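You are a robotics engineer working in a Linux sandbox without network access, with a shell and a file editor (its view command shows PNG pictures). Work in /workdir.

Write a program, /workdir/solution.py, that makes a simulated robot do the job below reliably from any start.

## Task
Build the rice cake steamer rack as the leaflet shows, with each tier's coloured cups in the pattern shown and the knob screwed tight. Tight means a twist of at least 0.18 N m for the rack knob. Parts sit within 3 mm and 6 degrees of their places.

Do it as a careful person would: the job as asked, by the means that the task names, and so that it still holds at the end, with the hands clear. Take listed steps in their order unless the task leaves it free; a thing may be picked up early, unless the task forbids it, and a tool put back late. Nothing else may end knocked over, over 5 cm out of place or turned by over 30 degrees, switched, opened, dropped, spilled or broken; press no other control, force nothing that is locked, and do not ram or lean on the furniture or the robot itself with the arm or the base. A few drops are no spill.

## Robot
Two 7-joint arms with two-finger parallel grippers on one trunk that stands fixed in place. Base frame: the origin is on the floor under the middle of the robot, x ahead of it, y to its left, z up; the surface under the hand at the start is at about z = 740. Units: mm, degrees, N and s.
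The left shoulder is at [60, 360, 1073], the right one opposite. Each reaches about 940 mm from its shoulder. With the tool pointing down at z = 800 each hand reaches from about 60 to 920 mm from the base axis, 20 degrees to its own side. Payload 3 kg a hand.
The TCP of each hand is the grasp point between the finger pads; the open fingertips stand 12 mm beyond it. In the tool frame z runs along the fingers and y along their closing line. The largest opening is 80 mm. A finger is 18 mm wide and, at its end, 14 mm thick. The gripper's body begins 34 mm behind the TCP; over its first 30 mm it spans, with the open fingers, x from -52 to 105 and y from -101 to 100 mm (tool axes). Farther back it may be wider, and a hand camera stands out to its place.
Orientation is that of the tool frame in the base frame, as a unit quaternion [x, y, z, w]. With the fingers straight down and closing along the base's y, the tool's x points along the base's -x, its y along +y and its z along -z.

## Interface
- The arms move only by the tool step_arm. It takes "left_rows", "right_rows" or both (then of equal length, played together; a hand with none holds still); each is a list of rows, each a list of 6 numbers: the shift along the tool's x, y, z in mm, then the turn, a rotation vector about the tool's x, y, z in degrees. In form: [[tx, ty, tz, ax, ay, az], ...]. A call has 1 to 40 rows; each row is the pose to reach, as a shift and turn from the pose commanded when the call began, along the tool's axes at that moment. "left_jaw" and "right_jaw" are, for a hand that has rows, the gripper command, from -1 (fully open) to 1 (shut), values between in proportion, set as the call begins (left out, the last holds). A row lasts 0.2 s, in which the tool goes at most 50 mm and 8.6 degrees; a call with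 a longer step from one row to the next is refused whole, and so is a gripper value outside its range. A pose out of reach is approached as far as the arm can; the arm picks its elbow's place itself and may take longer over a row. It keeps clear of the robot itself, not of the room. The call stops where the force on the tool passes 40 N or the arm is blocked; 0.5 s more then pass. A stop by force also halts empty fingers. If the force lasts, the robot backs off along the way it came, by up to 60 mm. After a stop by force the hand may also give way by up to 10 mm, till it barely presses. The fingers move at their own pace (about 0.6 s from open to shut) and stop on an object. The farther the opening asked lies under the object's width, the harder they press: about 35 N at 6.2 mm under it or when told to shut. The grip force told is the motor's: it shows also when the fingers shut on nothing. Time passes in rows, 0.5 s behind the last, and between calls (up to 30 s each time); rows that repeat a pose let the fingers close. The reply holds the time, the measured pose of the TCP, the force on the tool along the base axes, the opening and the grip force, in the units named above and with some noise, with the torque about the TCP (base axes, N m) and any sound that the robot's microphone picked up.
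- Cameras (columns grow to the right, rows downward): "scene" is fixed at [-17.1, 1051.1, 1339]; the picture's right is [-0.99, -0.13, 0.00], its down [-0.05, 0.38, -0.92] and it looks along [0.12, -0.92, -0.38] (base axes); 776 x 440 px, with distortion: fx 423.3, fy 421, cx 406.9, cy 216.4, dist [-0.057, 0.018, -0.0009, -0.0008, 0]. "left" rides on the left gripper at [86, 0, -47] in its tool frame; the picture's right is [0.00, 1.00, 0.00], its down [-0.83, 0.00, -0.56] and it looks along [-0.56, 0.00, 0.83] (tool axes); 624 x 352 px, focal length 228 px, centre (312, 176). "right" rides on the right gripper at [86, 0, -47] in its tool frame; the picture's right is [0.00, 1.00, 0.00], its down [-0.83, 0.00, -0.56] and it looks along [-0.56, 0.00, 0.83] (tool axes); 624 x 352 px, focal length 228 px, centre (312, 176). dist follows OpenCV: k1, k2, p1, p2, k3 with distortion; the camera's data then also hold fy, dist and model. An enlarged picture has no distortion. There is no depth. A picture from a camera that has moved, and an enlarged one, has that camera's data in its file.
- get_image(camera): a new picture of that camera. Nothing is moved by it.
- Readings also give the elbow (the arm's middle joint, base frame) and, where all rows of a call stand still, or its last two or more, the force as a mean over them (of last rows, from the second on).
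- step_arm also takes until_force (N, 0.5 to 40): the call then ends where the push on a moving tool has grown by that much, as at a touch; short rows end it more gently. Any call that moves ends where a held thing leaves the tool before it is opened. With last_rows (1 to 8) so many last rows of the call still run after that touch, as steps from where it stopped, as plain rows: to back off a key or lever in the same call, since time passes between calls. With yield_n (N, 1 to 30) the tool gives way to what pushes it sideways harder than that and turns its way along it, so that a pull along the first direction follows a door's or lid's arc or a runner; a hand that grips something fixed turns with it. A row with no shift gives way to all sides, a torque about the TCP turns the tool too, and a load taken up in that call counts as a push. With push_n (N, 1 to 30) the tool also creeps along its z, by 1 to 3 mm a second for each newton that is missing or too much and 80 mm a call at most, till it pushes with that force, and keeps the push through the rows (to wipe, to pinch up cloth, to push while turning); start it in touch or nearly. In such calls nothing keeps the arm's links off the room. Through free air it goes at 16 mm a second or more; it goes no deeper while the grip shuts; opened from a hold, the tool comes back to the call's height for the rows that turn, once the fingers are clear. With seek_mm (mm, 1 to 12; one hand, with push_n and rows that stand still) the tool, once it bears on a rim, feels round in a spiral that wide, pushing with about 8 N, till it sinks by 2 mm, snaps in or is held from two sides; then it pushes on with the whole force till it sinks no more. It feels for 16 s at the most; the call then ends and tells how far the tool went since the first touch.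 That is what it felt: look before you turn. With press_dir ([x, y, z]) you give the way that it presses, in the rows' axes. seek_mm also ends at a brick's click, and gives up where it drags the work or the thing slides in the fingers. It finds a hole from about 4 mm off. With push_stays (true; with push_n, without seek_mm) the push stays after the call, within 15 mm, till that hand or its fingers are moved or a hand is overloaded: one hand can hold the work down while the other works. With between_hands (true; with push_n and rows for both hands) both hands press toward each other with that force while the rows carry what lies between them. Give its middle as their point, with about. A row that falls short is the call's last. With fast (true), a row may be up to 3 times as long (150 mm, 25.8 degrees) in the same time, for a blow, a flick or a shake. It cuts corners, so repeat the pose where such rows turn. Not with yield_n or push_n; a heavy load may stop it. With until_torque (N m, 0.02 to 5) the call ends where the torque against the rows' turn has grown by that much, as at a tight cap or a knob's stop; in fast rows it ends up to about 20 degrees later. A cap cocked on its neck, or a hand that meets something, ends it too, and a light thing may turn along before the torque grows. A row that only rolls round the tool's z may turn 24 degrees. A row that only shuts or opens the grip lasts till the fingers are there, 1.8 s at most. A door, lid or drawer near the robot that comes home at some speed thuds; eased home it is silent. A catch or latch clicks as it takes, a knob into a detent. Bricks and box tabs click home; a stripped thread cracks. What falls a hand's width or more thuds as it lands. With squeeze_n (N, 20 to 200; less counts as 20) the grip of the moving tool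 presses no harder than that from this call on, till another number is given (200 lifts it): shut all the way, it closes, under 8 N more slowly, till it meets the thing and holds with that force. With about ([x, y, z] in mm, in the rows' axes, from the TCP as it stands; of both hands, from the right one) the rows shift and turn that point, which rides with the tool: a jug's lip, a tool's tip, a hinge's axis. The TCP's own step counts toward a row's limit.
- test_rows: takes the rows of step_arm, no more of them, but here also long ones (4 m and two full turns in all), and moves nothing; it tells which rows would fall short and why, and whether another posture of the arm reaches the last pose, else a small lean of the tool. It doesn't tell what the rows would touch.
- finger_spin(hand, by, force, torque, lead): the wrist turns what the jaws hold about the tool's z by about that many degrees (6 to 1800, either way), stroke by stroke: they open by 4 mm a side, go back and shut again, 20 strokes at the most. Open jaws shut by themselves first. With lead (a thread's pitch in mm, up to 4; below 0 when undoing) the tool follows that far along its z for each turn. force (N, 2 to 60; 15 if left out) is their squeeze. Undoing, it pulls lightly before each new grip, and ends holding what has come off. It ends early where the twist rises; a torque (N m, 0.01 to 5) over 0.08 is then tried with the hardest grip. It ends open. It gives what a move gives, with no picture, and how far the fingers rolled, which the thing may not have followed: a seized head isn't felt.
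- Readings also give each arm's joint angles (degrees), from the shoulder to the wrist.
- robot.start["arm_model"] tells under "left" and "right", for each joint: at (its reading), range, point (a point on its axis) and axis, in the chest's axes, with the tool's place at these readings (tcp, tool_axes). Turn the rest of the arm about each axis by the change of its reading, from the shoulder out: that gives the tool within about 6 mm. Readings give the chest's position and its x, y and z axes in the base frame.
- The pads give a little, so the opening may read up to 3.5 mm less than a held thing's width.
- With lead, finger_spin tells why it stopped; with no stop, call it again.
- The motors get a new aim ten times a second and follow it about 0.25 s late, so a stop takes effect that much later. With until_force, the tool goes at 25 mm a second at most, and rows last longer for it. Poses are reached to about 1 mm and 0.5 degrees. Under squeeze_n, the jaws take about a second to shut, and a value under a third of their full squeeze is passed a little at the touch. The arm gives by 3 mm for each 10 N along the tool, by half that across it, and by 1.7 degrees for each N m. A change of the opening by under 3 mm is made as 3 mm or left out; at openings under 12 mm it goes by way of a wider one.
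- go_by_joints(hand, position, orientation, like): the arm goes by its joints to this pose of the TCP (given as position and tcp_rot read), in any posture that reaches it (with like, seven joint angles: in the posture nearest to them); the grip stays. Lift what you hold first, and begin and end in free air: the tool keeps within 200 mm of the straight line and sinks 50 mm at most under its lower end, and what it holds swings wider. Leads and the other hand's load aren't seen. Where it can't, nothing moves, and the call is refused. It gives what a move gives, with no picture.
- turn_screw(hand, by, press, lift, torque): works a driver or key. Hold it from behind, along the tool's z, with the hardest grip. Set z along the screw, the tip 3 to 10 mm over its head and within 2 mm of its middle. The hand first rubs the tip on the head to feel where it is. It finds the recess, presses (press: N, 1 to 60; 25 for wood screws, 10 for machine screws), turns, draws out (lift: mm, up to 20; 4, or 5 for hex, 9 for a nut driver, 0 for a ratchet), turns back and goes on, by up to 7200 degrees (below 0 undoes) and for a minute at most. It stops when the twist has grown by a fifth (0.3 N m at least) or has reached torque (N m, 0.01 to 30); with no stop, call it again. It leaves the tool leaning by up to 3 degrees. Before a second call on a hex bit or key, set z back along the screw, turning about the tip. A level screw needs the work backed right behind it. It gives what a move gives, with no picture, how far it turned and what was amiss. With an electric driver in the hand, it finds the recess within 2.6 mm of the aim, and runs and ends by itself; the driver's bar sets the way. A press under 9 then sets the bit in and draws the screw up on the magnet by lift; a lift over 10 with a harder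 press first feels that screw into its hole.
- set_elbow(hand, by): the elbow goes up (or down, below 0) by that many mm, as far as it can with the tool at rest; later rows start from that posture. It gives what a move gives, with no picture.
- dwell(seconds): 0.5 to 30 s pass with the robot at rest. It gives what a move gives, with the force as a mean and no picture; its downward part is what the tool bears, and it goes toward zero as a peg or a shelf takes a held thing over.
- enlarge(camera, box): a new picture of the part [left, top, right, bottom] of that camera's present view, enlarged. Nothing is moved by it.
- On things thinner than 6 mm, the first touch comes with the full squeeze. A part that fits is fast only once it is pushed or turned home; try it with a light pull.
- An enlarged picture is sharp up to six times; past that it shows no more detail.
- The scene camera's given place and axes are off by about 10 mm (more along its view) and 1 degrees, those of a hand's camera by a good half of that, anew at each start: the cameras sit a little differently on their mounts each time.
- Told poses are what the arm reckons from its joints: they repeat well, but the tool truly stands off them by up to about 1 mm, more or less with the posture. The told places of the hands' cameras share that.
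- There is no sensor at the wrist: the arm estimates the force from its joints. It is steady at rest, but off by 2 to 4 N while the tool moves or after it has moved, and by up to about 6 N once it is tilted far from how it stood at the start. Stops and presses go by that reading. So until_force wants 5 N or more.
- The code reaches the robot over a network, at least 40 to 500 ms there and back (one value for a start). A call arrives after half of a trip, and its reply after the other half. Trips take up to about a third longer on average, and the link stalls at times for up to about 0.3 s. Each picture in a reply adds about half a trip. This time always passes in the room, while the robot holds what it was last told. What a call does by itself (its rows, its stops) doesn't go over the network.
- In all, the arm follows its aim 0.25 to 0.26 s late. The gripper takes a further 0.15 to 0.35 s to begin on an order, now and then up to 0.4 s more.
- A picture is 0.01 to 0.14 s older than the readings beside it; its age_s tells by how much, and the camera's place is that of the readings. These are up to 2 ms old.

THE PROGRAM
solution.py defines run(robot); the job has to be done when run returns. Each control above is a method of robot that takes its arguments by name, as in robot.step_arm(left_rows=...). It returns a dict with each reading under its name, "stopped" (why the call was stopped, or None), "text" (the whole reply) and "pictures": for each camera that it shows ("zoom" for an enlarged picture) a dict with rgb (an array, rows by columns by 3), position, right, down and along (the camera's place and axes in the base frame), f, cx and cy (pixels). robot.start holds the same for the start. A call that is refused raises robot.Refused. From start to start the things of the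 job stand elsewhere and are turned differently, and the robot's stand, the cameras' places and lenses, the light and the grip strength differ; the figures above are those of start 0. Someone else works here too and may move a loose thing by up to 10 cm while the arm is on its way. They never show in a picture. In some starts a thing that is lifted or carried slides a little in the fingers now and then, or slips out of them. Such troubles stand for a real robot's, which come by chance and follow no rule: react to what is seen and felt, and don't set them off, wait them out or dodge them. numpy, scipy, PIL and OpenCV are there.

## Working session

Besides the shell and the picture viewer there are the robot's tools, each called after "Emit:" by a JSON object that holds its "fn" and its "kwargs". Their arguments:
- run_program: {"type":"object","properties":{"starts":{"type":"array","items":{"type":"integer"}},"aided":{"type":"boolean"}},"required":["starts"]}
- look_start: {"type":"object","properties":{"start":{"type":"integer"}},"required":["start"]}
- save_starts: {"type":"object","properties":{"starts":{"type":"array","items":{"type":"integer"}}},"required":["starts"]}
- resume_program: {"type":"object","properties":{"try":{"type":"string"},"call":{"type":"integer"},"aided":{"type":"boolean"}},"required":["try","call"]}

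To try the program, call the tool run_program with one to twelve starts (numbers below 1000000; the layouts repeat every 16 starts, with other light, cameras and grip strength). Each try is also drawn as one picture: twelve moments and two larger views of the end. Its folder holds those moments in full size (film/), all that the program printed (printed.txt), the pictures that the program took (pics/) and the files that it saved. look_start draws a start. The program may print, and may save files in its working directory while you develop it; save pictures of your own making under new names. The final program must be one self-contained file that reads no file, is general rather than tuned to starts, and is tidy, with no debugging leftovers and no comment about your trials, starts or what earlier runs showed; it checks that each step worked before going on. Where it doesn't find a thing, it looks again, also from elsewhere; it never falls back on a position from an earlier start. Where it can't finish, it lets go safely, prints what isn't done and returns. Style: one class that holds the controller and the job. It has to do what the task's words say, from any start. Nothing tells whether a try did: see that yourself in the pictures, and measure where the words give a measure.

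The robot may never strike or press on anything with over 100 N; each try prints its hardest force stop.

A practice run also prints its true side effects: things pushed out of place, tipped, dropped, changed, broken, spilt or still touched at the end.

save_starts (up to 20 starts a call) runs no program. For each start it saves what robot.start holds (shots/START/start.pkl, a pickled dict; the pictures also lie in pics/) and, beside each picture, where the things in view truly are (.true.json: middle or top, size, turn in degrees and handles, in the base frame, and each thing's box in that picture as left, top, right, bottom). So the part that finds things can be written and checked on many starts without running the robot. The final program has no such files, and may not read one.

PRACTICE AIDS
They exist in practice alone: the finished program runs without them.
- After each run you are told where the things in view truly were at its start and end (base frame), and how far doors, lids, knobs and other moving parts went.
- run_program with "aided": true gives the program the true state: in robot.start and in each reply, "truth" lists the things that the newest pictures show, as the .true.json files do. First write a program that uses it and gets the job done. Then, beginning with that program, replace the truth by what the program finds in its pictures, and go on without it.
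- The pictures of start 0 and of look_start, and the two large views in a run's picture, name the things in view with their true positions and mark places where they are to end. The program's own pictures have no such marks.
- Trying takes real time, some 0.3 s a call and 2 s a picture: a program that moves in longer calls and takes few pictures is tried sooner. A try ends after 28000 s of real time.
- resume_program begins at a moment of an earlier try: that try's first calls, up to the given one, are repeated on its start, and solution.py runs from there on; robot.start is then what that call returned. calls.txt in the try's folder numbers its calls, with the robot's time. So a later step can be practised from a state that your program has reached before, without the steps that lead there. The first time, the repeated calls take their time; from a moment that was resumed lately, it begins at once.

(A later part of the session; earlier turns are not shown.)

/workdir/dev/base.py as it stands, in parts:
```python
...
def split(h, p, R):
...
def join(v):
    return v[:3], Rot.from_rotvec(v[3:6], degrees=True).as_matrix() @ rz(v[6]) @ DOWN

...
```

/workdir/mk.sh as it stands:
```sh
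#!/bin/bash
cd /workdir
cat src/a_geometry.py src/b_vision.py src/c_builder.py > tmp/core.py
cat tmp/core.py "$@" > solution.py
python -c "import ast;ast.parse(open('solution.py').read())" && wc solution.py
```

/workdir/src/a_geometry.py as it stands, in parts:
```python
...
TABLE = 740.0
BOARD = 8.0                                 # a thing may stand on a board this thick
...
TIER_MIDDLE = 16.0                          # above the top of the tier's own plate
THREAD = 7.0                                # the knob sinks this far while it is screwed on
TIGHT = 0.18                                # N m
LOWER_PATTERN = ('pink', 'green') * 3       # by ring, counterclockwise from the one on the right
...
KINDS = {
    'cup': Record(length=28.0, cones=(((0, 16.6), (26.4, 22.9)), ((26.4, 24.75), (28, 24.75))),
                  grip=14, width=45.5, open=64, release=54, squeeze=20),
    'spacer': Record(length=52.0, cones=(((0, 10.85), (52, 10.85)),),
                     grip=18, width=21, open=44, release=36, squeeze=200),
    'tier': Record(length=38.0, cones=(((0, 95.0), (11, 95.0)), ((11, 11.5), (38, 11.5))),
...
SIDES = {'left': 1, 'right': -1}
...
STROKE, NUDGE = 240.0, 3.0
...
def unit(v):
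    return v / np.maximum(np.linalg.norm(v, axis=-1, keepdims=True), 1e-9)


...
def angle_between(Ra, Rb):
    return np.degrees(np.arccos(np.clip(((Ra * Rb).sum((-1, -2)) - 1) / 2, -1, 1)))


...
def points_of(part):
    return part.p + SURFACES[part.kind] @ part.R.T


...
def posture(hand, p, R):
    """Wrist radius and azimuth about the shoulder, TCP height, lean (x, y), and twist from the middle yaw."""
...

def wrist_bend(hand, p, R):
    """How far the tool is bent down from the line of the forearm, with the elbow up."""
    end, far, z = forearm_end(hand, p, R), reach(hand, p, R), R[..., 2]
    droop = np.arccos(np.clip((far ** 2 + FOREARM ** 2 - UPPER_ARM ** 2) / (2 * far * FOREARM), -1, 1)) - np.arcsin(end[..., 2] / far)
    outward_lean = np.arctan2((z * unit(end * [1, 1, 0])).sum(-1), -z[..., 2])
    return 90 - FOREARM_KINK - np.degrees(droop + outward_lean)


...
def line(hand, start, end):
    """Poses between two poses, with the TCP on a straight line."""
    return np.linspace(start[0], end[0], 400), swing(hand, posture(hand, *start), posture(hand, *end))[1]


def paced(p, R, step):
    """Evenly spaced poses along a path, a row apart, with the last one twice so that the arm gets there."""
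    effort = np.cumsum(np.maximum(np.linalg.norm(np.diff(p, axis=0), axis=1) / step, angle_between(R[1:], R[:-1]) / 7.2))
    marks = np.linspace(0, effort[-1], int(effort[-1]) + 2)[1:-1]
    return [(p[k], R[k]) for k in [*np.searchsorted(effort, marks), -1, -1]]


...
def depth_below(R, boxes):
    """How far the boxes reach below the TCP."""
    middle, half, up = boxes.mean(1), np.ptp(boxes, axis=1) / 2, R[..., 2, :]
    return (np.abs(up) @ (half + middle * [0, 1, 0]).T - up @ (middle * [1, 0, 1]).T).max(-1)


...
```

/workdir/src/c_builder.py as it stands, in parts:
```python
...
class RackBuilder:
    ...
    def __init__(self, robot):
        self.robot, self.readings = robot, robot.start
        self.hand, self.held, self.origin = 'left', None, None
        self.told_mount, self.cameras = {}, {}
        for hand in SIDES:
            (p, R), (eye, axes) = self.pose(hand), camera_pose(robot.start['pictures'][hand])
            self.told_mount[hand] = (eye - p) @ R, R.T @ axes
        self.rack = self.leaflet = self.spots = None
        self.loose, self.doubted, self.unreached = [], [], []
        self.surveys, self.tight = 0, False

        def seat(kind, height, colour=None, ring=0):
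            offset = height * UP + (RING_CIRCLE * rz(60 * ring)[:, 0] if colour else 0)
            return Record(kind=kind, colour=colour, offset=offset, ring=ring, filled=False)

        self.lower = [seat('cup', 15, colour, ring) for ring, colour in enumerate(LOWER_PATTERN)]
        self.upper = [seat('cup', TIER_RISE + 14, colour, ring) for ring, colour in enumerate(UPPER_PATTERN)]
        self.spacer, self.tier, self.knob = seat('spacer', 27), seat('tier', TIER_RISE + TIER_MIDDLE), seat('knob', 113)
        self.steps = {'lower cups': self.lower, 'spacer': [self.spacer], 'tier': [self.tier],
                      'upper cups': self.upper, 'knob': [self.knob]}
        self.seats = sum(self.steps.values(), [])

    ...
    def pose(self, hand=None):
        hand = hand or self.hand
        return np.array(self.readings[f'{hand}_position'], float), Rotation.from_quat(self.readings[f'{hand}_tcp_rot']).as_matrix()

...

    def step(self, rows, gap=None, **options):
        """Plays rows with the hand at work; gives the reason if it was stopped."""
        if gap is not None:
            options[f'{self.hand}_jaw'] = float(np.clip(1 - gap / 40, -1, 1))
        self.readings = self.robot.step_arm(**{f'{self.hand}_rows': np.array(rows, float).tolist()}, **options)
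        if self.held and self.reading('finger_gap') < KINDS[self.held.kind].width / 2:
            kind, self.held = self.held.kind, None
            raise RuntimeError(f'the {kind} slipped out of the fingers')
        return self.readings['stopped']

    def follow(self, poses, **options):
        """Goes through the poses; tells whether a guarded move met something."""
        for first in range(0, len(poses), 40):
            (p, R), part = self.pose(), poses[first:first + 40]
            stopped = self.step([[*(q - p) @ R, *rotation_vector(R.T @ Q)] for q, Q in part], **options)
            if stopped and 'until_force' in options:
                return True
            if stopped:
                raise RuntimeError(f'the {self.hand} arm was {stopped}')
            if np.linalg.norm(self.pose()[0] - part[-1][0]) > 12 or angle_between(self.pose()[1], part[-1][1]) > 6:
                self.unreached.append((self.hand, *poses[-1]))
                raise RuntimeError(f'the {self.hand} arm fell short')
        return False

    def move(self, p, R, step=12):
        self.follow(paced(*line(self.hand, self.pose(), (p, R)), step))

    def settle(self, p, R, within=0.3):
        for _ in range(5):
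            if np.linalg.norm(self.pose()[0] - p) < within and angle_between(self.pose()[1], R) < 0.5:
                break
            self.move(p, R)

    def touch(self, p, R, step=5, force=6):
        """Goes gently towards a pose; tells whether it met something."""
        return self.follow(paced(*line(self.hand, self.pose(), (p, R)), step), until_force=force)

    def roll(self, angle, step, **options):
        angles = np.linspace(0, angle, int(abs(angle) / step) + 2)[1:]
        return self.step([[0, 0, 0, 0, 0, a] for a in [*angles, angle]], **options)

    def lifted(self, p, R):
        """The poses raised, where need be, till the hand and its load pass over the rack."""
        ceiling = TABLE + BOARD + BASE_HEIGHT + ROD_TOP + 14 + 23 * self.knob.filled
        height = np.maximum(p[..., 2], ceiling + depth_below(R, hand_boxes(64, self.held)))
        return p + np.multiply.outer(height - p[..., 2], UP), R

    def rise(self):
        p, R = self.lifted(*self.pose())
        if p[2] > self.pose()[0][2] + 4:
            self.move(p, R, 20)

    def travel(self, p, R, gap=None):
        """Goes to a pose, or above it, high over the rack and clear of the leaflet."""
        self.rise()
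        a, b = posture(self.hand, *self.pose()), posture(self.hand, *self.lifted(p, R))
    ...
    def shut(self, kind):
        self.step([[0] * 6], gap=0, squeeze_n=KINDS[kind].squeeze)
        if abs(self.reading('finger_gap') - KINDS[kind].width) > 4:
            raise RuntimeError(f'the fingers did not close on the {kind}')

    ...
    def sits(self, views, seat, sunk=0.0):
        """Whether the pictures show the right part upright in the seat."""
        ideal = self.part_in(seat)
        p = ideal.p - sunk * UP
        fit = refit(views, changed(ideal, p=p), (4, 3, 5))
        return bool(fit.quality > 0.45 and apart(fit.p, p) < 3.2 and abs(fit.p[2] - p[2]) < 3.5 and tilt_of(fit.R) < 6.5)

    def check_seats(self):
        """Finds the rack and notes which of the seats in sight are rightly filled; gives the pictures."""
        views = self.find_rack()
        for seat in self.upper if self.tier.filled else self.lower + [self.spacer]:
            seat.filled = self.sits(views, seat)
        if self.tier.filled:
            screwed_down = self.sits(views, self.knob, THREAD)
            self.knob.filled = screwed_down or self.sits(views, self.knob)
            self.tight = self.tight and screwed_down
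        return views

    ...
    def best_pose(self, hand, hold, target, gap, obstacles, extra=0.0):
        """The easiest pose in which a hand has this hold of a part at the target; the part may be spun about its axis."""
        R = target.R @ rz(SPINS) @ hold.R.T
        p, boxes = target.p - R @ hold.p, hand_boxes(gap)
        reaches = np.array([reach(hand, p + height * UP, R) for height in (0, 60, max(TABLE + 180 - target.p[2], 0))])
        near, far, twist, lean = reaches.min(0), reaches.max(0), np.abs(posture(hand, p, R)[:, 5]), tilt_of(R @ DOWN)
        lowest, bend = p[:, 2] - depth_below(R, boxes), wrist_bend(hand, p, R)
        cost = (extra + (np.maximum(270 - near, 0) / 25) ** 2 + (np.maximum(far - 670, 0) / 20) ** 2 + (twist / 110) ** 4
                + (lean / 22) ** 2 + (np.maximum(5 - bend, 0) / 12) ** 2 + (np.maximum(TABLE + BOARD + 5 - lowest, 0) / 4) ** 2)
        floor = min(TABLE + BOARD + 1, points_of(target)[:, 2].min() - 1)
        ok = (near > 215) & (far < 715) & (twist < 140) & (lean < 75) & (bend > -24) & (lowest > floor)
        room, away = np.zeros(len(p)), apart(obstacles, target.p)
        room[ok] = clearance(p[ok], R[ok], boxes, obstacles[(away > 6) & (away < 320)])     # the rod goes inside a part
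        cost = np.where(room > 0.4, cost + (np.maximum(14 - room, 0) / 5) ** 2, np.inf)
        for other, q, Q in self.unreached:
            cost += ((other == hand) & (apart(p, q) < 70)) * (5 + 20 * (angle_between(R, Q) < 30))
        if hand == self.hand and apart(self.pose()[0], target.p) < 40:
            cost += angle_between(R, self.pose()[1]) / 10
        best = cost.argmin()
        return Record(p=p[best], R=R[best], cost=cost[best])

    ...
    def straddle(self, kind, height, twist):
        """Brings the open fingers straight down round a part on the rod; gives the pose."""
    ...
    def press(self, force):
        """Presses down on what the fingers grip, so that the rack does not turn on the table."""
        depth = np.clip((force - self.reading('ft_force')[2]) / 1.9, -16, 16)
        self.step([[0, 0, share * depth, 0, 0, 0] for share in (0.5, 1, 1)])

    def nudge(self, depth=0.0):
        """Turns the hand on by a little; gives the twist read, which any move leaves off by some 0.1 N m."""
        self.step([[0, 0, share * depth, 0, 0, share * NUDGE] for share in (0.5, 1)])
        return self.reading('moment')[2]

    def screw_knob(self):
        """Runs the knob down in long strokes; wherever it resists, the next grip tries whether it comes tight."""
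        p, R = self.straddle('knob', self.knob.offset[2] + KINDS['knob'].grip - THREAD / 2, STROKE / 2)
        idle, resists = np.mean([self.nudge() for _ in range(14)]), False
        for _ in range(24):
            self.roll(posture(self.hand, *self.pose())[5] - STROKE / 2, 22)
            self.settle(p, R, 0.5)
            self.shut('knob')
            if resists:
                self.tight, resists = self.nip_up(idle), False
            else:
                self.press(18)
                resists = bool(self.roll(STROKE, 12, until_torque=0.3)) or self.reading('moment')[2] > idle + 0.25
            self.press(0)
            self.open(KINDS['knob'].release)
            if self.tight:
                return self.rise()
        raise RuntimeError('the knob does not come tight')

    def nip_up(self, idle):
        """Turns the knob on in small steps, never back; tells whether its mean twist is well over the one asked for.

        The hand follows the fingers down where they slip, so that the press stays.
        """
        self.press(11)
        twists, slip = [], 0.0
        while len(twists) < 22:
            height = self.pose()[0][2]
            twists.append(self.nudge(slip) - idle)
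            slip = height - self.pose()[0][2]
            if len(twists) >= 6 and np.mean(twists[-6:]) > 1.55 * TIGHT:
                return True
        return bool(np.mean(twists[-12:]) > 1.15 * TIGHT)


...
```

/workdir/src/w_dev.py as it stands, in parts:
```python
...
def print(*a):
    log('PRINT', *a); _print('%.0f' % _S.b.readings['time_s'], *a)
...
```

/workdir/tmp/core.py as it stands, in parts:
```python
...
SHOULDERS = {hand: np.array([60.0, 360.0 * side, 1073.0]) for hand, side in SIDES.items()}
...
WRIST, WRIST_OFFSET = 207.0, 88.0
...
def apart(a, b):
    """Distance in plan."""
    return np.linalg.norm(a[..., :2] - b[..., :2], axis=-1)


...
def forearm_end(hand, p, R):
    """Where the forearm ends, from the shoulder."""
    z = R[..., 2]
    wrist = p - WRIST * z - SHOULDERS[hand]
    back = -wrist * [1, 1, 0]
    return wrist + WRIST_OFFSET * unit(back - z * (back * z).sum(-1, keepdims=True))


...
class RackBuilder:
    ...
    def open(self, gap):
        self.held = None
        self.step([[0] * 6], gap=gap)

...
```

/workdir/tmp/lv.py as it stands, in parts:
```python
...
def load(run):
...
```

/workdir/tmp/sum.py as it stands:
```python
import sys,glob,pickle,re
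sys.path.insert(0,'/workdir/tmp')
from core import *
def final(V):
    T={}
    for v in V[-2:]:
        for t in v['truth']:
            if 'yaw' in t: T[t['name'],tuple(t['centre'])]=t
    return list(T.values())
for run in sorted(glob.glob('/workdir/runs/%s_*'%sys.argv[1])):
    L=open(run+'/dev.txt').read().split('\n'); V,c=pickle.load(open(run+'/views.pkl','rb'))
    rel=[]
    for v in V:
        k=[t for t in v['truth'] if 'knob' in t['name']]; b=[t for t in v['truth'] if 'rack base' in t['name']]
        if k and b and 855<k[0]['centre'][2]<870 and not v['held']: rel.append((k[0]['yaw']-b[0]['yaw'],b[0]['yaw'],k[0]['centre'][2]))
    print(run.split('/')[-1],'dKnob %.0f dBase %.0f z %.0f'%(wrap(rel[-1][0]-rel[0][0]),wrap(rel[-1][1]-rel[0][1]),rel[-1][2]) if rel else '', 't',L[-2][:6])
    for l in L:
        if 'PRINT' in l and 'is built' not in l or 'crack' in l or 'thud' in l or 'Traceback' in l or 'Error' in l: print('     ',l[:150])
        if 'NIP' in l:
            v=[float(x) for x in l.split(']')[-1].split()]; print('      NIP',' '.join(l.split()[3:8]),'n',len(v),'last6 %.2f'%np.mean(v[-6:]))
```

```bash
cd /workdir; for s in 016_start36 016_start39 016_start45 019_start36 019_start39 019_start44 019_start60; do echo == $s; grep -h -B3 -E "other arm" runs/$s/dev.txt | cut -c1-260 | head -5; done
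```

```text
== 016_start36
 124.3 #71     fit 1 (4, 3, 5) pink cup [502.7 -62.6 771.2] tilt0.9 q0.75 err[ 0.7 -0.6  1.2] T.tilt0 T.yaw-161
 124.3 #71   sits True pink 0 off [ 0.8 -0.3  1.2]
 124.3 #71 PLAN 1 ('right', 'pink cup [274.8 374.5 759.6] tilt22.1 q0.99', 'pitch 0', 64, np.float64(2.7))
 124.3 #72    reply right [311.1, 325.7, 901.1] [0.9, -1.0, -0.3] 64.20 ['right hand out of reach, approached as far as the arm can: row 19 (row 19: the arm would meet the other arm; short by 34.0 mm and 7.0 degrees)'] 
--
== 016_start39
 500.8 #343     fit 1 (4, 3, 5) yellow cup [472.1 136.1 827. ] tilt0.6 q0.66 err[0.1 1.1 1. ] T.tilt0 T.yaw174
 500.8 #343   sits True yellow 3 off [0.1 1.2 2. ]
 500.8 #343 PLAN 1 ('right', 'yellow cup [260.6 377.6 756.2] tilt3.3 q0.91', 'pitch 0', 64, np.float64(7.9))
 504.8 #345    reply right [274.3, 367.2, 898.3] [0.9, 1.4, -1.2] 64.50 ['right hand out of reach, approached as far as the arm can: row 28 (row 28: the arm would meet the other arm; short by 14.0 mm and 1.0 degrees)'] 
--
== 016_start45
 390.7 #196     fit 2 (4, 3, 5) green cup [469.9 -12.7 770.2] tilt2.1 q0.95 err[-1.1  0.3  0.2] T.tilt0 T.yaw-9
 390.7 #196   sits True green 5 off [1.5 0.8 0.2]
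 390.7 #196 PLAN 1 ('left', ' spacer [ 295.3 -302.9  748.8] tilt86.9 q0.86', 'pitch -45', 44, np.float64(18.8))
 390.7 #197    reply left [323.1, -261.5, 898.7] [2.4, -1.9, 1.5] 44.20 ['left hand out of reach, approached as far as the arm can: row 13 (row 13: the arm would meet the other arm; short by 18.0 mm and 3.0 degrees)'] 
== 019_start36
 124.6 #77     fit 2 (4, 0.5, 0.2) pink cup [375.3 475.1 754.1] tilt0.0 q0.44 err[-19.7 -61.9   0.1] T.tilt0 T.yaw-150
 124.6 #77     fit 2 (4, 0.5, 0.2) pink cup [376.  478.2 761.9] tilt0.0 q0.31 err[-19.  -58.8   7.9] T.tilt0 T.yaw-150
 124.6 #77 PLAN 1 ('right', 'pink cup [274.7 374.2 759.2] tilt20.6 q0.98', 'pitch -16', 64, np.float64(11.6))
 130.7 #80    reply right [306.9, 347.5, 896.6] [1.0, -0.8, 0.3] 64.00 ['right hand out of reach, approached as far as the arm can: row 28 (row 28: the arm would meet the other arm; short by 44.0 mm and 5.0 degrees)'] 
--
== 019_start39
 197.2 #121     fit 2 (4, 0.5, 0.2) green cup [269.4 224.4 754. ] tilt0.0 q0.38 err[-1.6 -0.6 -4. ] T.tilt18 T.yaw-116
 197.2 #121     fit 2 (4, 0.5, 0.2) green cup [272.2 221.7 761.9] tilt0.0 q0.39 err[ 1.2 -3.3  3.9] T.tilt18 T.yaw-116
 204.9 #126   shut cup [266.4, 224.5, 771.7] 44.30 16.90
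 204.9 #127    reply right [267.1, 224.3, 827.3] [-1.4, 1.6, -1.5] 44.30 ['right hand out of reach, approached as far as the arm can: row 4 (row 4: the arm would meet the other arm; short by 17.0 mm and 0.0 degrees)'] 
 206.3 #127 PRINT Setback: the right arm fell short
== 019_start44
 515.5 #336     fit 1 (4, 3, 5) yellow cup [519.  124.2 825.9] tilt1.0 q0.72 err[ 0.   0.2 -0.1] T.tilt0 T.yaw-16
 515.5 #336   sits True yellow 3 off [0.  1.1 0.9]
 515.5 #336 PLAN 1 ('right', 'yellow cup [253.6 439.8 758.1] tilt14.9 q0.81', 'pitch -35', 64, np.float64(21.7))
 519.3 #338    reply right [263.8, 422.6, 905.6] [0.2, 1.2, 0.1] 63.90 ['right hand out of reach, approached as far as the arm can: row 30 (row 30: the arm would meet the other arm; short by 22.0 mm and 2.0 degrees)'] 
--
== 019_start60
 246.3 #153     fit 1 (4, 3, 5) green cup [463.4  28.9 770.9] tilt2.0 q1.00 err[0.4 0.9 0.9] T.tilt0 T.yaw-36
 246.3 #153   sits True green 5 off [1.4 1.  0.9]
 246.3 #153 PLAN 1 ('right', 'green cup [275.4 371.  760.8] tilt9.2 q0.87', 'pitch 0', 64, np.float64(4.0))
 253.6 #155    reply right [281.2, 360.5, 899.5] [0.2, 0.1, -0.8] 64.20 ['right hand out of reach, approached as far as the arm can: row 27 (row 27: the arm would meet the other arm; short by 11.0 mm and 1.0 degrees)'] 
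--
```

```bash
cd /workdir; ls runs/019_start39 runs/019_start39/film; sed -n 118,130p runs/019_start39/calls.txt | cut -c1-200
```

```text
runs/019_start39:
calls.txt
dev.txt
film
film.png
pics
printed.txt
solution.py
views.pkl

runs/019_start39/film:
00_0s.png
01_12s.png
02_30s.png
03_44s.png
04_76s.png
05_87s.png
06_108s.png
07_122s.png
08_151s.png
09_168s.png
10_201s.png
11_214s.png
118 194.8 s step_arm
119 194.9 s get_image
120 197.2 s step_arm
121 197.2 s enlarge
122 198.2 s step_arm
123 201.2 s step_arm
124 202.2 s step_arm
125 203.2 s step_arm
126 204.9 s step_arm
127 206.3 s step_arm
128 207.0 s step_arm
129 207.8 s step_arm
130 208.6 s step_arm
```

View /workdir/runs/019_start39/film/11_214s.png

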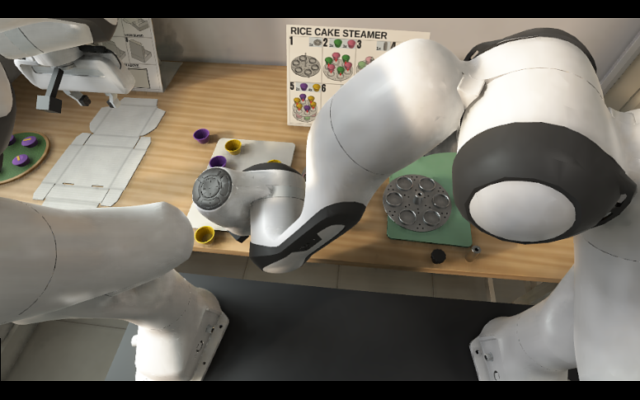

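```bash
cd /workdir; cat > tmp/wr.py <<'E'
import sys,glob,pickle,re
sys.path.insert(0,'/workdir/tmp')
from core import *
rows=[]
for run in sorted(glob.glob('/workdir/runs/01[0-9]_*')):
    try: V,c=pickle.load(open(run+'/views.pkl','rb'))
    except Exception as e: continue
    for v in V:
        p,R=v['tool']; o='left' if v['hand']=='right' else 'right'
        w=p-WRIST*R[:,2]; e=forearm_end(v['hand'],p,R)+SHOULDERS[v['hand']]
        rows.append((np.linalg.norm(w-SHOULDERS[o]),apart(w,SHOULDERS[o]),np.linalg.norm(e-SHOULDERS[o]),run[-11:],v['call'],v['hand'],p.round(),w.round()))
rows.sort(key=lambda r:r[0])
for r in rows[:40]: print('%.0f %.0f %.0f'%r[:3],*r[3:])
E
python tmp/wr.py; cat tmp/off2.py
```

```text
202 200 253 019_start39 119 right [261. 220. 899.] [ 212.  230. 1100.]
206 201 256 019_start39 121 right [263. 220. 826.] [ 214.  231. 1027.]
207 206 233 019_start49 148 right [320. 298. 899.] [ 252.  286. 1094.]
211 209 260 016_start39 127 right [264. 220. 899.] [ 219.  225. 1101.]
212 210 205 019_start44 134 right [276. 366. 833.] [ 270.  364. 1040.]
214 212 205 019_start44 132 right [279. 367. 895.] [ 272.  366. 1102.]
214 208 243 019_start49 150 right [323. 297. 827.] [ 254.  286. 1022.]
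215 210 265 016_start39 129 right [265. 220. 827.] [ 220.  224. 1029.]
216 213 222 019_start36 196 right [266. 365. 907.] [ 268.  313. 1107.]
216 211 231 019_start36 198 right [264. 364. 828.] [ 266.  312. 1028.]
223 223 266 019_start45 278 right [319. 234. 899.] [ 242.  232. 1091.]
224 222 242 016_start39 178 left [ 272. -292.  839.] [ 270. -289. 1046.]
225 224 269 016_start45 403 right [318. 232. 901.] [ 241.  228. 1093.]
226 225 243 016_start39 176 left [ 274. -290.  891.] [ 273. -287. 1098.]
230 223 274 016_start45 405 right [319. 233. 827.] [ 242.  231. 1019.]
230 224 274 019_start45 280 right [319. 234. 827.] [ 244.  232. 1020.]
234 231 233 019_start60 158 right [275. 365. 829.] [ 289.  336. 1034.]
234 233 294 019_start36 126 right [266. 182. 900.] [ 208.  181. 1099.]
236 234 296 016_start36 38 right [263. 181. 899.] [ 207.  177. 1099.]
238 234 299 019_start36 128 right [266. 181. 827.] [ 209.  180. 1026.]
239 236 235 019_start60 156 right [281. 360. 900.] [ 295.  331. 1104.]
240 236 301 016_start36 40 right [266. 182. 827.] [ 210.  178. 1026.]
242 240 254 012_start33 138 right [321. 301. 896.] [ 290.  290. 1100.]
244 240 258 012_start33 140 right [321. 301. 825.] [ 290.  291. 1029.]
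248 247 232 019_start44 175 left [ 316. -394.  894.] [ 307. -365. 1099.]
249 247 272 016_start47 106 right [266. 266. 895.] [ 281.  249. 1101.]
250 249 237 019_start44 177 left [ 316. -395.  838.] [ 309. -365. 1043.]
251 247 275 016_start47 108 right [266. 266. 825.] [ 281.  250. 1031.]
253 252 228 019_start44 460 right [251. 432. 906.] [ 312.  378. 1096.]
254 252 261 019_start38 401 left [ 300. -298.  896.] [ 304. -294. 1103.]
256 254 275 019_start63 120 right [264. 267. 896.] [ 292.  257. 1101.]
256 250 236 019_start44 462 right [247. 431. 828.] [ 310.  378. 1018.]
258 256 274 016_start45 283 left [ 421. -180.  896.] [ 290. -249. 1040.]
258 256 246 016_start38 300 left [ 296. -126.  897.] [ 302. -275. 1041.]
259 255 266 019_start38 403 left [ 303. -297.  820.] [ 306. -293. 1027.]
260 259 307 016_start46 283 right [317. 184. 902.] [ 250.  184. 1098.]
261 257 280 019_start63 122 right [267. 268. 823.] [ 296.  257. 1028.]
265 260 313 016_start46 285 right [318. 185. 827.] [ 251.  184. 1023.]
268 266 280 016_start38 128 right [316. 253. 894.] [ 309.  266. 1100.]
269 268 265 016_start46 130 right [335. 298. 897.] [ 324.  318. 1103.]
import sys,pickle,time,json,glob; sys.path.insert(0,'tmp')
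from core import *
np.set_printoptions(precision=0,suppress=True,linewidth=220)
def world(s):
    T={}
    for f in glob.glob(f'shots/{s}/pics/*.true.json'):
        d=json.load(open(f)); d=d if isinstance(d,list) else d.get('things',d)
        for t in d:
            if 'yaw' in t: T[t['name'],tuple(t['centre'])]=t
    T=list(T.values())
    b=RackBuilder(Record(start=pickle.load(open('shots/5/start.pkl','rb'))))
    real={1:17,2:18,6:22,7:23,9:25,12:28,13:29,14:30}
    if s in real:
        b.rack,b.leaflet,b.spots,b.loose=pickle.load(open(f'tmp/world{real[s]}.pkl','rb')); return b
    B=[t for t in T if 'rack base' in t['name']][0]
    b.rack=Record(p=np.r_[B['centre'][:2],755.],yaw=B['yaw'],base_yaw=B['yaw'])
    L=[t for t in T if 'leaflet' in t['name']]
    if L:
        L=min(L,key=lambda t:abs(t['centre'][1])); R=rz(L['yaw']+90.); p=np.r_[(np.array(L['centre'])-98*R[:,0])[:2],740]
        b.leaflet=Record(p=p,R=R,half=215,face=np.array([p+R@[.57*z,y,z] for y in np.linspace(-215,215,38) for z in np.linspace(0,265,26)]))
    g=plan_grid((360,700,-380,420),16.,740.).reshape(-1,3); b.spots=g,np.zeros(len(g))
    for t in T:
        for k in ('cup','spacer','tier','knob'):
            if k in t['name']: b.loose.append(Record(kind=k,colour=t['name'].split()[0] if k=='cup' else None,p=np.array(t['centre'],float),R=rz(float(t['yaw']))@ry(t['tilt'])))
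    return b
for s in map(int,sys.argv[1:]):
    b=world(s); t0=time.time(); out=[]
    for seats in b.steps.values():
        for seat in sorted(seats,key=lambda seat:-apart(b.part_in(seat).p,SHOULDERS['left'])):
            for _ in range(3):
                parts=[p for p in b.loose if (p.kind,p.colour)==(seat.kind,seat.colour)]
                if not parts: out.append('MISSING'); break
                plan=b.plan(parts,[b.target_for(seat)]); direct=plan
                if not plan: T=b.free_targets(seat.kind); plan=b.plan(parts,T)
                if not plan: out.append('NOPLAN%s'%parts[0].p); break
                b.hand=plan.hand; b.forget(plan.part)
                out.append('%s%s%s%+d:%.0f'%('' if direct else 'RELAY%s'%plan.part.p[:2],seat.kind[0],plan.hand[0].upper(),round(np.degrees(np.arctan2(plan.hold.R[0,2],-plan.hold.R[2,2]))),plan.cost))
                if direct: break
                b.loose.append(changed(T[0],colour=seat.colour))
            seat.filled=True
    print(s,'%.0fs'%(time.time()-t0),' '.join(out))
```

```bash
cd /workdir; python tmp/sum.py 019 | cut -c1-140; for s in 36 38 42; do echo == $s; grep -h -E "NIP|  roll|  press" runs/019_start$s/dev.txt | cut -c1-200 | grep -v "press 0" | tail -32 | awk '!/roll -/' ; done
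```

```text
019_start36 dKnob 112 dBase -1 z 866 t  854.8
       138.1 #80 PRINT Setback: the right arm fell short
       258.4 #145 PRINT Setback: the right arm fell short
       376.6 #210 PRINT Setback: the cup cannot be put in place as it is held
      NIP True idle -0.19 grip 22.80 n 10 last6 0.29
019_start38 dKnob -40 dBase -5 z 861 t  865.5
        99.5 #63 PRINT Setback: the hand met something on its way to the cup
      NIP False idle -0.10 grip 39.10 n 22 last6 0.01
      NIP True idle -0.10 grip 39.00 n 6 last6 0.48
019_start39  t  213.9
       206.3 #127 PRINT Setback: the right arm fell short
       207.0 #128 PRINT Setback: the right arm fell short
       207.8 #129 PRINT Setback: the right arm fell short
       208.6 #130 PRINT Setback: the right arm fell short
       209.3 #131 PRINT Setback: the right arm fell short
       210.1 #132 PRINT Setback: the right arm fell short
       210.8 #133 PRINT Setback: the right arm fell short
       211.6 #134 PRINT Setback: the right arm fell short
       212.3 #135 PRINT Setback: the right arm fell short
       213.1 #136 PRINT Setback: the right arm fell short
       213.9 #137 PRINT Setback: the right arm fell short
       213.9 #137 PRINT Not done: lower cups, spacer, tier, upper cups, knob, tightening the knob.
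019_start42 dKnob -28 dBase 2 z 861 t  856.8
      NIP True idle -0.08 grip 21.00 n 6 last6 0.38
019_start44 dKnob -29 dBase 2 z 861 t 1067.2
       525.9 #338 PRINT Setback: the right arm fell short
       573.5 #363 PRINT Setback: the right arm fell short
       616.2 #387 PRINT Setback: the right arm fell short
       659.6 #410 PRINT Setback: the right arm fell short
       708.4 #436 PRINT Setback: the right arm fell short
      NIP True idle 0.02 grip 20.70 n 6 last6 0.45
019_start45 dKnob -31 dBase 2 z 861 t 1217.6
      NIP False idle 0.05 grip 26.60 n 22 last6 -0.04
      NIP False idle 0.05 grip 26.00 n 22 last6 0.03
      NIP False idle 0.05 grip 25.80 n 22 last6 0.01
      NIP False idle 0.05 grip 25.70 n 22 last6 0.10
      NIP True idle 0.05 grip 25.80 n 6 last6 0.34
019_start48 dKnob -34 dBase -10 z 861 t  948.3
      NIP True idle -0.12 grip 41.30 n 6 last6 0.29
019_start49 dKnob -35 dBase -10 z 861 t 1048.2
      NIP True idle 0.11 grip 38.40 n 6 last6 0.41
019_start53 dKnob -31 dBase -1 z 861 t  947.1
      NIP False idle 0.04 grip 28.60 n 22 last6 0.01
      NIP False idle 0.04 grip 29.20 n 22 last6 0.05
      NIP True idle 0.04 grip 29.40 n 6 last6 0.43
019_start56 dKnob -29 dBase 3 z 861 t  781.2
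      NIP True idle -0.11 grip 24.30 n 6 last6 0.34
019_start60  t  283.0
       107.7 #66 PRINT Setback: the hand met something on its way to the cup
       275.0 #166 PRINT Setback: the right arm fell short
       275.8 #167 PRINT Setback: the right arm fell short
       276.6 #168 PRINT Setback: the right arm fell short
       277.4 #169 PRINT Setback: the right arm fell short
       278.2 #170 PRINT Setback: the right arm fell short
       279.0 #171 PRINT Setback: the right arm fell short
       279.8 #172 PRINT Setback: the right arm fell short
       280.6 #173 PRINT Setback: the right arm fell short
       281.4 #174 PRINT Setback: the right arm fell short
       282.2 #175 PRINT Setback: the right arm fell short
       283.0 #176 PRINT Setback: the right arm fell short
       283.0 #176 PRINT Not done: lower cups, spacer, tier, upper cups, knob, tightening the knob.
019_start63 dKnob -29 dBase -5 z 861 t  852.6
      NIP True idle 0.06 grip 22.00 n 6 last6 0.37
== 36
 784.3 #495   press 18 [492.9, 1.2, 875.6] [-5.7, -10.5, 22.0] Mz -0.02
 790.1 #496   roll 240.00 twist -120.23 [-3.0, -5.4, 16.2] Mz -0.05
 801.5 #504   press 18 [492.5, 1.7, 875.2] [-7.5, -7.4, 22.1] Mz 0.05
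 806.9 #505   roll 240.00 twist -119.96 [-3.5, -7.5, 19.3] Mz -0.10
 819.1 #514   press 18 [492.6, 1.7, 875.3] [-6.4, -8.5, 20.9] Mz -0.24
 823.1 #515   roll 240.00 twist 20.73 [-0.4, -1.7, 1.0] Mz 0.14
 829.9 #520   press 11 [492.6, 2.0, 875.6] [-3.6, -5.6, 12.4] Mz -0.25
 839.7 #530   NIP True idle -0.19 grip 22.80 [492.6, 2.1, 875.4] [-4.0, -6.6, 14.9] 0.04 0.10 0.10 0.10 0.23 0.28 0.31 0.32 0.33 0.29
== 38
 665.8 #456   press 18 [558.3, 61.4, 875.4] [-7.4, 6.4, 21.1] Mz -0.22
 670.4 #457   roll 240.00 twist -28.60 [-0.4, 1.7, -1.4] Mz -0.02
 679.6 #464   press 11 [557.6, 61.1, 875.8] [-4.1, 3.8, 12.5] Mz 0.01
 700.7 #486   NIP False idle -0.10 grip 39.10 [558.1, 61.4, 875.4] [-4.6, 5.2, 11.4] 0.13 0.08 0.07 -0.08 -0.03 0.09 0.05 0.14 0.12 0.11 0.05 0.03 -0.00 0.04 -0.06 0.01 -0.02 0.13 -0.01 -0.02 -0.08 0.
 710.3 #494   press 18 [557.6, 61.4, 875.6] [-8.4, 5.5, 20.9] Mz 0.01
 715.3 #495   roll 240.00 twist -119.78 [-7.3, 4.6, 19.7] Mz -0.19
 728.6 #505   press 18 [557.1, 61.1, 875.7] [-7.5, 5.1, 20.7] Mz -0.13
 734.8 #506   roll 240.00 twist -120.26 [-6.3, 4.0, 16.7] Mz -0.07
 746.3 #513   press 18 [558.3, 61.5, 875.4] [-8.9, 5.4, 21.1] Mz 0.05
 751.3 #514   roll 240.00 twist -119.82 [-6.1, 4.2, 15.3] Mz -0.05
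 760.2 #520   press 18 [558.2, 61.2, 875.6] [-9.0, 6.8, 20.1] Mz -0.23
 766.7 #521   roll 240.00 twist -119.82 [-4.1, 6.3, 19.1] Mz -0.18
 775.8 #527   press 18 [558.1, 61.2, 875.0] [-9.8, 7.4, 19.8] Mz -0.14
 782.4 #528   roll 240.00 twist -120.09 [-7.7, 6.0, 17.3] Mz -0.05
 795.1 #538   press 18 [557.5, 61.8, 875.5] [-7.6, 6.5, 20.9] Mz -0.18
 800.9 #539   roll 240.00 twist -120.01 [-7.4, 5.7, 19.9] Mz 0.00
 815.5 #549   press 18 [557.5, 62.0, 875.5] [-8.2, 7.0, 21.0] Mz -0.07
 820.4 #550   roll 240.00 twist -119.74 [-6.2, 6.4, 22.3] Mz -0.15
 833.9 #560   press 18 [558.0, 61.3, 875.7] [-7.2, 4.1, 20.8] Mz -0.03
 835.8 #561   roll 240.00 twist 60.42 [-0.7, 1.8, 0.3] Mz -0.21
 846.0 #570   press 11 [558.4, 61.2, 875.7] [-4.0, 3.0, 13.5] Mz -0.32
 851.9 #576   NIP True idle -0.10 grip 39.00 [559.8, 61.1, 874.5] [-1.8, 0.8, 11.9] 0.32 0.60 0.32 0.49 0.63 0.53
== 42
 668.7 #408   press 18 [584.6, 42.9, 875.7] [-7.7, 2.6, 19.1] Mz -0.15
 673.8 #409   roll 240.00 twist -120.04 [-2.2, 0.5, 16.2] Mz -0.02
 687.2 #418   press 18 [584.6, 42.7, 875.5] [-6.0, 3.4, 19.2] Mz -0.05
 692.3 #419   roll 240.00 twist -120.09 [-6.7, 3.3, 16.6] Mz -0.08
 702.6 #424   press 18 [584.6, 42.5, 875.4] [-5.5, 2.9, 19.1] Mz -0.12
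 707.7 #425   roll 240.00 twist -119.71 [-4.8, 4.2, 18.3] Mz -0.08
 721.7 #434   press 18 [584.6, 42.9, 875.5] [-5.1, 2.6, 19.1] Mz -0.15
 728.8 #435   roll 240.00 twist -119.51 [-5.0, 2.0, 15.8] Mz -0.18
 740.8 #443   press 18 [584.4, 42.4, 875.6] [-4.1, 1.8, 18.3] Mz -0.12
 746.0 #444   roll 240.00 twist -119.98 [-3.5, 1.2, 14.8] Mz -0.06
 759.5 #453   press 18 [584.4, 42.6, 874.8] [-4.9, 3.5, 17.8] Mz -0.04
 764.6 #454   roll 240.00 twist -120.02 [-4.3, 3.0, 15.0] Mz 0.01
 778.3 #462   press 18 [584.6, 42.5, 876.0] [-6.2, 3.9, 19.1] Mz -0.06
 783.4 #463   roll 240.00 twist -120.10 [-5.9, 3.7, 16.8] Mz -0.11
 796.0 #470   press 18 [585.1, 42.9, 875.5] [-5.0, 2.9, 18.7] Mz -0.07
 801.2 #471   roll 240.00 twist -119.53 [-5.9, 2.7, 15.9] Mz -0.14
 812.1 #478   press 18 [585.0, 42.8, 875.7] [-7.1, 3.4, 19.0] Mz -0.14
 817.6 #479   roll 240.00 twist -119.86 [-5.3, 3.9, 15.2] Mz 0.00
 827.5 #485   press 18 [585.1, 42.6, 875.4] [-5.7, 3.3, 19.1] Mz -0.17
 828.9 #486   roll 240.00 twist 98.91 [-1.2, -2.1, 1.2] Mz 0.06
 837.0 #492   press 11 [584.5, 42.6, 875.7] [-4.2, -0.1, 10.8] Mz -0.11
 843.7 #498   NIP True idle -0.08 grip 21.00 [585.6, 43.0, 874.6] [0.6, -1.0, 9.1] 0.33 0.46 0.46 0.31 0.30 0.39
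```

```bash
cd /workdir; cat > tmp/cnt.py <<'E'
import sys,glob,re
for run in sorted(glob.glob('/workdir/runs/%s_*'%sys.argv[1])):
    L=open(run+'/dev.txt').read().split('\n'); tot=0; out=[]; tw=None
    for l in L:
        m=re.search(r'  roll (\S+) twist (\S+)',l)
        if m:
            a,t=float(m.group(1)),float(m.group(2))
            if a==240: tot+=120-t; out.append('%.0f'%(120-t))
        if 'NIP' in l:
            n=len(l.split(']')[-1].split()); tot+=3*n; out.append('n%d'%(3*n))
    print(run[-7:],'%.0f'%tot,' '.join(out))
E
python tmp/cnt.py 019; python tmp/sum.py 019 | grep dKnob
```

```text
start36 609 240 240 99 n30
start38 2212 240 149 n66 240 240 240 240 240 240 240 60 n18
start39 0 
start42 2198 240 240 240 240 240 240 240 240 240 21 n18
start44 2192 240 240 240 240 240 240 240 240 240 16 n18
start45 2202 240 240 n66 135 n66 240 240 42 n66 240 240 n66 240 64 n18
start48 2207 240 240 240 240 240 240 240 240 240 29 n18
start49 2207 240 240 240 240 240 240 240 240 240 30 n18
start53 2202 240 240 240 240 240 71 n66 240 51 n66 240 240 11 n18
start56 2204 240 240 240 240 239 240 240 240 240 27 n18
start60 0 
start63 2200 240 240 240 240 240 239 240 240 240 23 n18
019_start36 dKnob 112 dBase -1 z 866 t  854.8
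019_start38 dKnob -40 dBase -5 z 861 t  865.5
019_start42 dKnob -28 dBase 2 z 861 t  856.8
019_start44 dKnob -29 dBase 2 z 861 t 1067.2
019_start45 dKnob -31 dBase 2 z 861 t 1217.6
019_start48 dKnob -34 dBase -10 z 861 t  948.3
019_start49 dKnob -35 dBase -10 z 861 t 1048.2
019_start53 dKnob -31 dBase -1 z 861 t  947.1
019_start56 dKnob -29 dBase 3 z 861 t  781.2
019_start63 dKnob -29 dBase -5 z 861 t  852.6
```

```bash
cd /workdir; cp -r src src_019; python - <<'E'
import re
def sub(f,a,b):
    s=open(f).read(); assert s.count(a)==1,(s.count(a),a); open(f,'w').write(s.replace(a,b))
A,C='src/a_geometry.py','src/c_builder.py'
sub(A,"THREAD = 7.0                                # the knob sinks this far while it is screwed on\n",
"THREAD, THREAD_TURNS = 7.0, 6               # the knob sinks this far, in so many turns, till it bears on the tier\n")
sub(A,"""def wrist_bend(""",'''def wrist_room(hand, p, R):
    """How far the wrist is from the other arm's shoulder."""
    return apart(p - WRIST * R[..., 2], SHOULDERS[hand] * [1, -1, 1])


def wrist_bend(''')
sub(C,"self.surveys, self.tight = 0, False","self.surveys, self.screwed, self.tight = 0, 0.0, False")
sub(C,'''        lowest, bend = p[:, 2] - depth_below(R, boxes), wrist_bend(hand, p, R)
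        cost = (extra + (np.maximum(270 - near, 0) / 25) ** 2 + (np.maximum(far - 670, 0) / 20) ** 2 + (twist / 110) ** 4
                + (lean / 22) ** 2 + (np.maximum(5 - bend, 0) / 12) ** 2 + (np.maximum(TABLE + BOARD + 5 - lowest, 0) / 4) ** 2)
        floor = min(TABLE + BOARD + 1, points_of(target)[:, 2].min() - 1)
        ok = (near > 215) & (far < 715) & (twist < 140) & (lean < 75) & (bend > -24) & (lowest > floor)
''','''        lowest, bend, across = p[:, 2] - depth_below(R, boxes), wrist_bend(hand, p, R), wrist_room(hand, p, R)
        strains = [(270 - near) / 25, (far - 670) / 20, (twist / 110) ** 2, lean / 22, (5 - bend) / 12, (285 - across) / 15,
                   (TABLE + BOARD + 5 - lowest) / 4]
        cost = extra + (np.maximum(strains, 0) ** 2).sum(0)
        floor = min(TABLE + BOARD + 1, points_of(target)[:, 2].min() - 1)
        ok = (near > 215) & (far < 715) & (twist < 140) & (lean < 75) & (bend > -24) & (across > 235) & (lowest > floor)
''')
sub(C,'''        """Goes gently towards a pose; tells whether it met something."""
        return self.follow(paced(*line(self.hand, self.pose(), (p, R)), step), until_force=force)
''','''        """Goes gently towards a pose; tells whether it met something. A stop far from it may be noise and has to repeat."""
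        for _ in range(4):
            before = self.pose()
            met = self.follow(paced(*line(self.hand, before, (p, R)), step), until_force=6)
            if not met or min(np.linalg.norm(self.pose()[0] - q) for q in (p, before[0])) < 6:
                break
        return met
''')
sub(C,"def touch(self, p, R, step=5, force=6):","def touch(self, p, R, step=5):")
sub(C,'''    def follow(self, poses, **options):
        """Goes through the poses; tells whether a guarded move met something."""
''','''    def follow(self, poses, leeway=12, **options):
        """Goes through the poses; tells whether a guarded move met something."""
''')
sub(C,"part[-1][0]) > 12 or angle_between(self.pose()[1], part[-1][1]) > 6:","part[-1][0]) > leeway or angle_between(self.pose()[1], part[-1][1]) > leeway / 2:")
sub(C,'''    def move(self, p, R, step=12):
        self.follow(paced(*line(self.hand, self.pose(), (p, R)), step))
''','''    def move(self, p, R, step=12, leeway=12):
        self.follow(paced(*line(self.hand, self.pose(), (p, R)), step), leeway)
''')
sub(C,'''    def rise(self):
        p, R = self.lifted(*self.pose())
        if p[2] > self.pose()[0][2] + 4:
            self.move(p, R, 20)
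''','''    def rise(self):
        """Lifts the hand over the rack. Where the arm cannot go straight up, it also draws towards easier ground."""
        for aside in (0, 0, 40, 40):
            p, R = self.lifted(*self.pose())
            if p[2] < self.pose()[0][2] + 4:
                return
            self.move(p + aside * unit([500, 200 * SIDES[self.hand], p[2]] - p), R, 20, leeway=np.inf)
''')
sub(C,"self.knob.filled = screwed_down or self.sits(views, self.knob)","self.knob.filled = self.screwed > 0 or screwed_down or self.sits(views, self.knob)")
s=open(C).read()
i,j=s.index("    def screw_knob(self):"),s.index("    def nip_up(")
s=s[:i]+'''    def screw_knob(self):
        """Runs the knob down its thread in long strokes, then nips it up. Only a twist felt there counts as tight."""
        p, R = self.straddle('knob', self.knob.offset[2] + KINDS['knob'].grip - THREAD / 2, STROKE / 2)
        idle = np.mean([self.nudge() for _ in range(14)])
        for _ in range(24):
            self.roll(self.twist() - STROKE / 2, 22)
            self.settle(p, R, 0.5)
            self.shut('knob')
            start, to_go = self.twist(), 360 * THREAD_TURNS - self.screwed
            if to_go > -10:
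                self.press(18)
                self.roll(min(to_go + 25, STROKE), 12, until_torque=0.3)
            else:
                self.tight = self.nip_up(idle)
            self.screwed += start - self.twist()
            self.press(0)
            self.open(KINDS['knob'].release)
            if self.tight:
                return self.rise()
        raise RuntimeError('the knob does not come tight')

'''+s[j:]
open(C,'w').write(s)
sub(C,'''    def step(self, rows''','''    def twist(self):
        return posture(self.hand, *self.pose())[5]

    def step(self, rows''')
E
./mk.sh src/w_dev.py; time python tmp/off2.py 4 7 12 13 | cut -c1-420
```

```text
 1504  9566 76502 solution.py
4 6s cL+0:1 cL+0:1 cL+0:2 cR-16:5 cL-16:11 RELAY[276. 374.]cR+45:15 cR+0:5 sR+0:0 tR+0:0 cR+0:1 cR+0:1 cR-8:2 cL+0:4 cL+0:1 cR+0:7 MISSING
7 4s cL+0:1 cL+0:1 cL+0:1 cL+0:1 cR+25:8 cR+0:6 sL-16:4 tL+0:0 cL+0:1 cL+0:1 cL+0:1 cL+0:2 cL+0:2 cR-25:11 kL-8:3
12 4s cL+0:1 cL+0:1 cL+0:1 cL+16:3 cR-25:10 cL+0:8 sL-16:1 tL-8:0 cL+0:1 cL+0:2 cL+0:1 cL+25:5 cL-8:3 cR-35:31 kR+0:0
13 4s cL+0:1 cL-8:3 cL+0:1 cL+0:1 cL+0:1 cL+0:5 sR-45:22 tR+0:1 cR+0:2 cL+0:4 cL+0:1 cL+0:2 cR-25:7 cL+25:10 kL+0:0
real	0m18.615s
user	0m17.469s
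sys	0m1.323s
```

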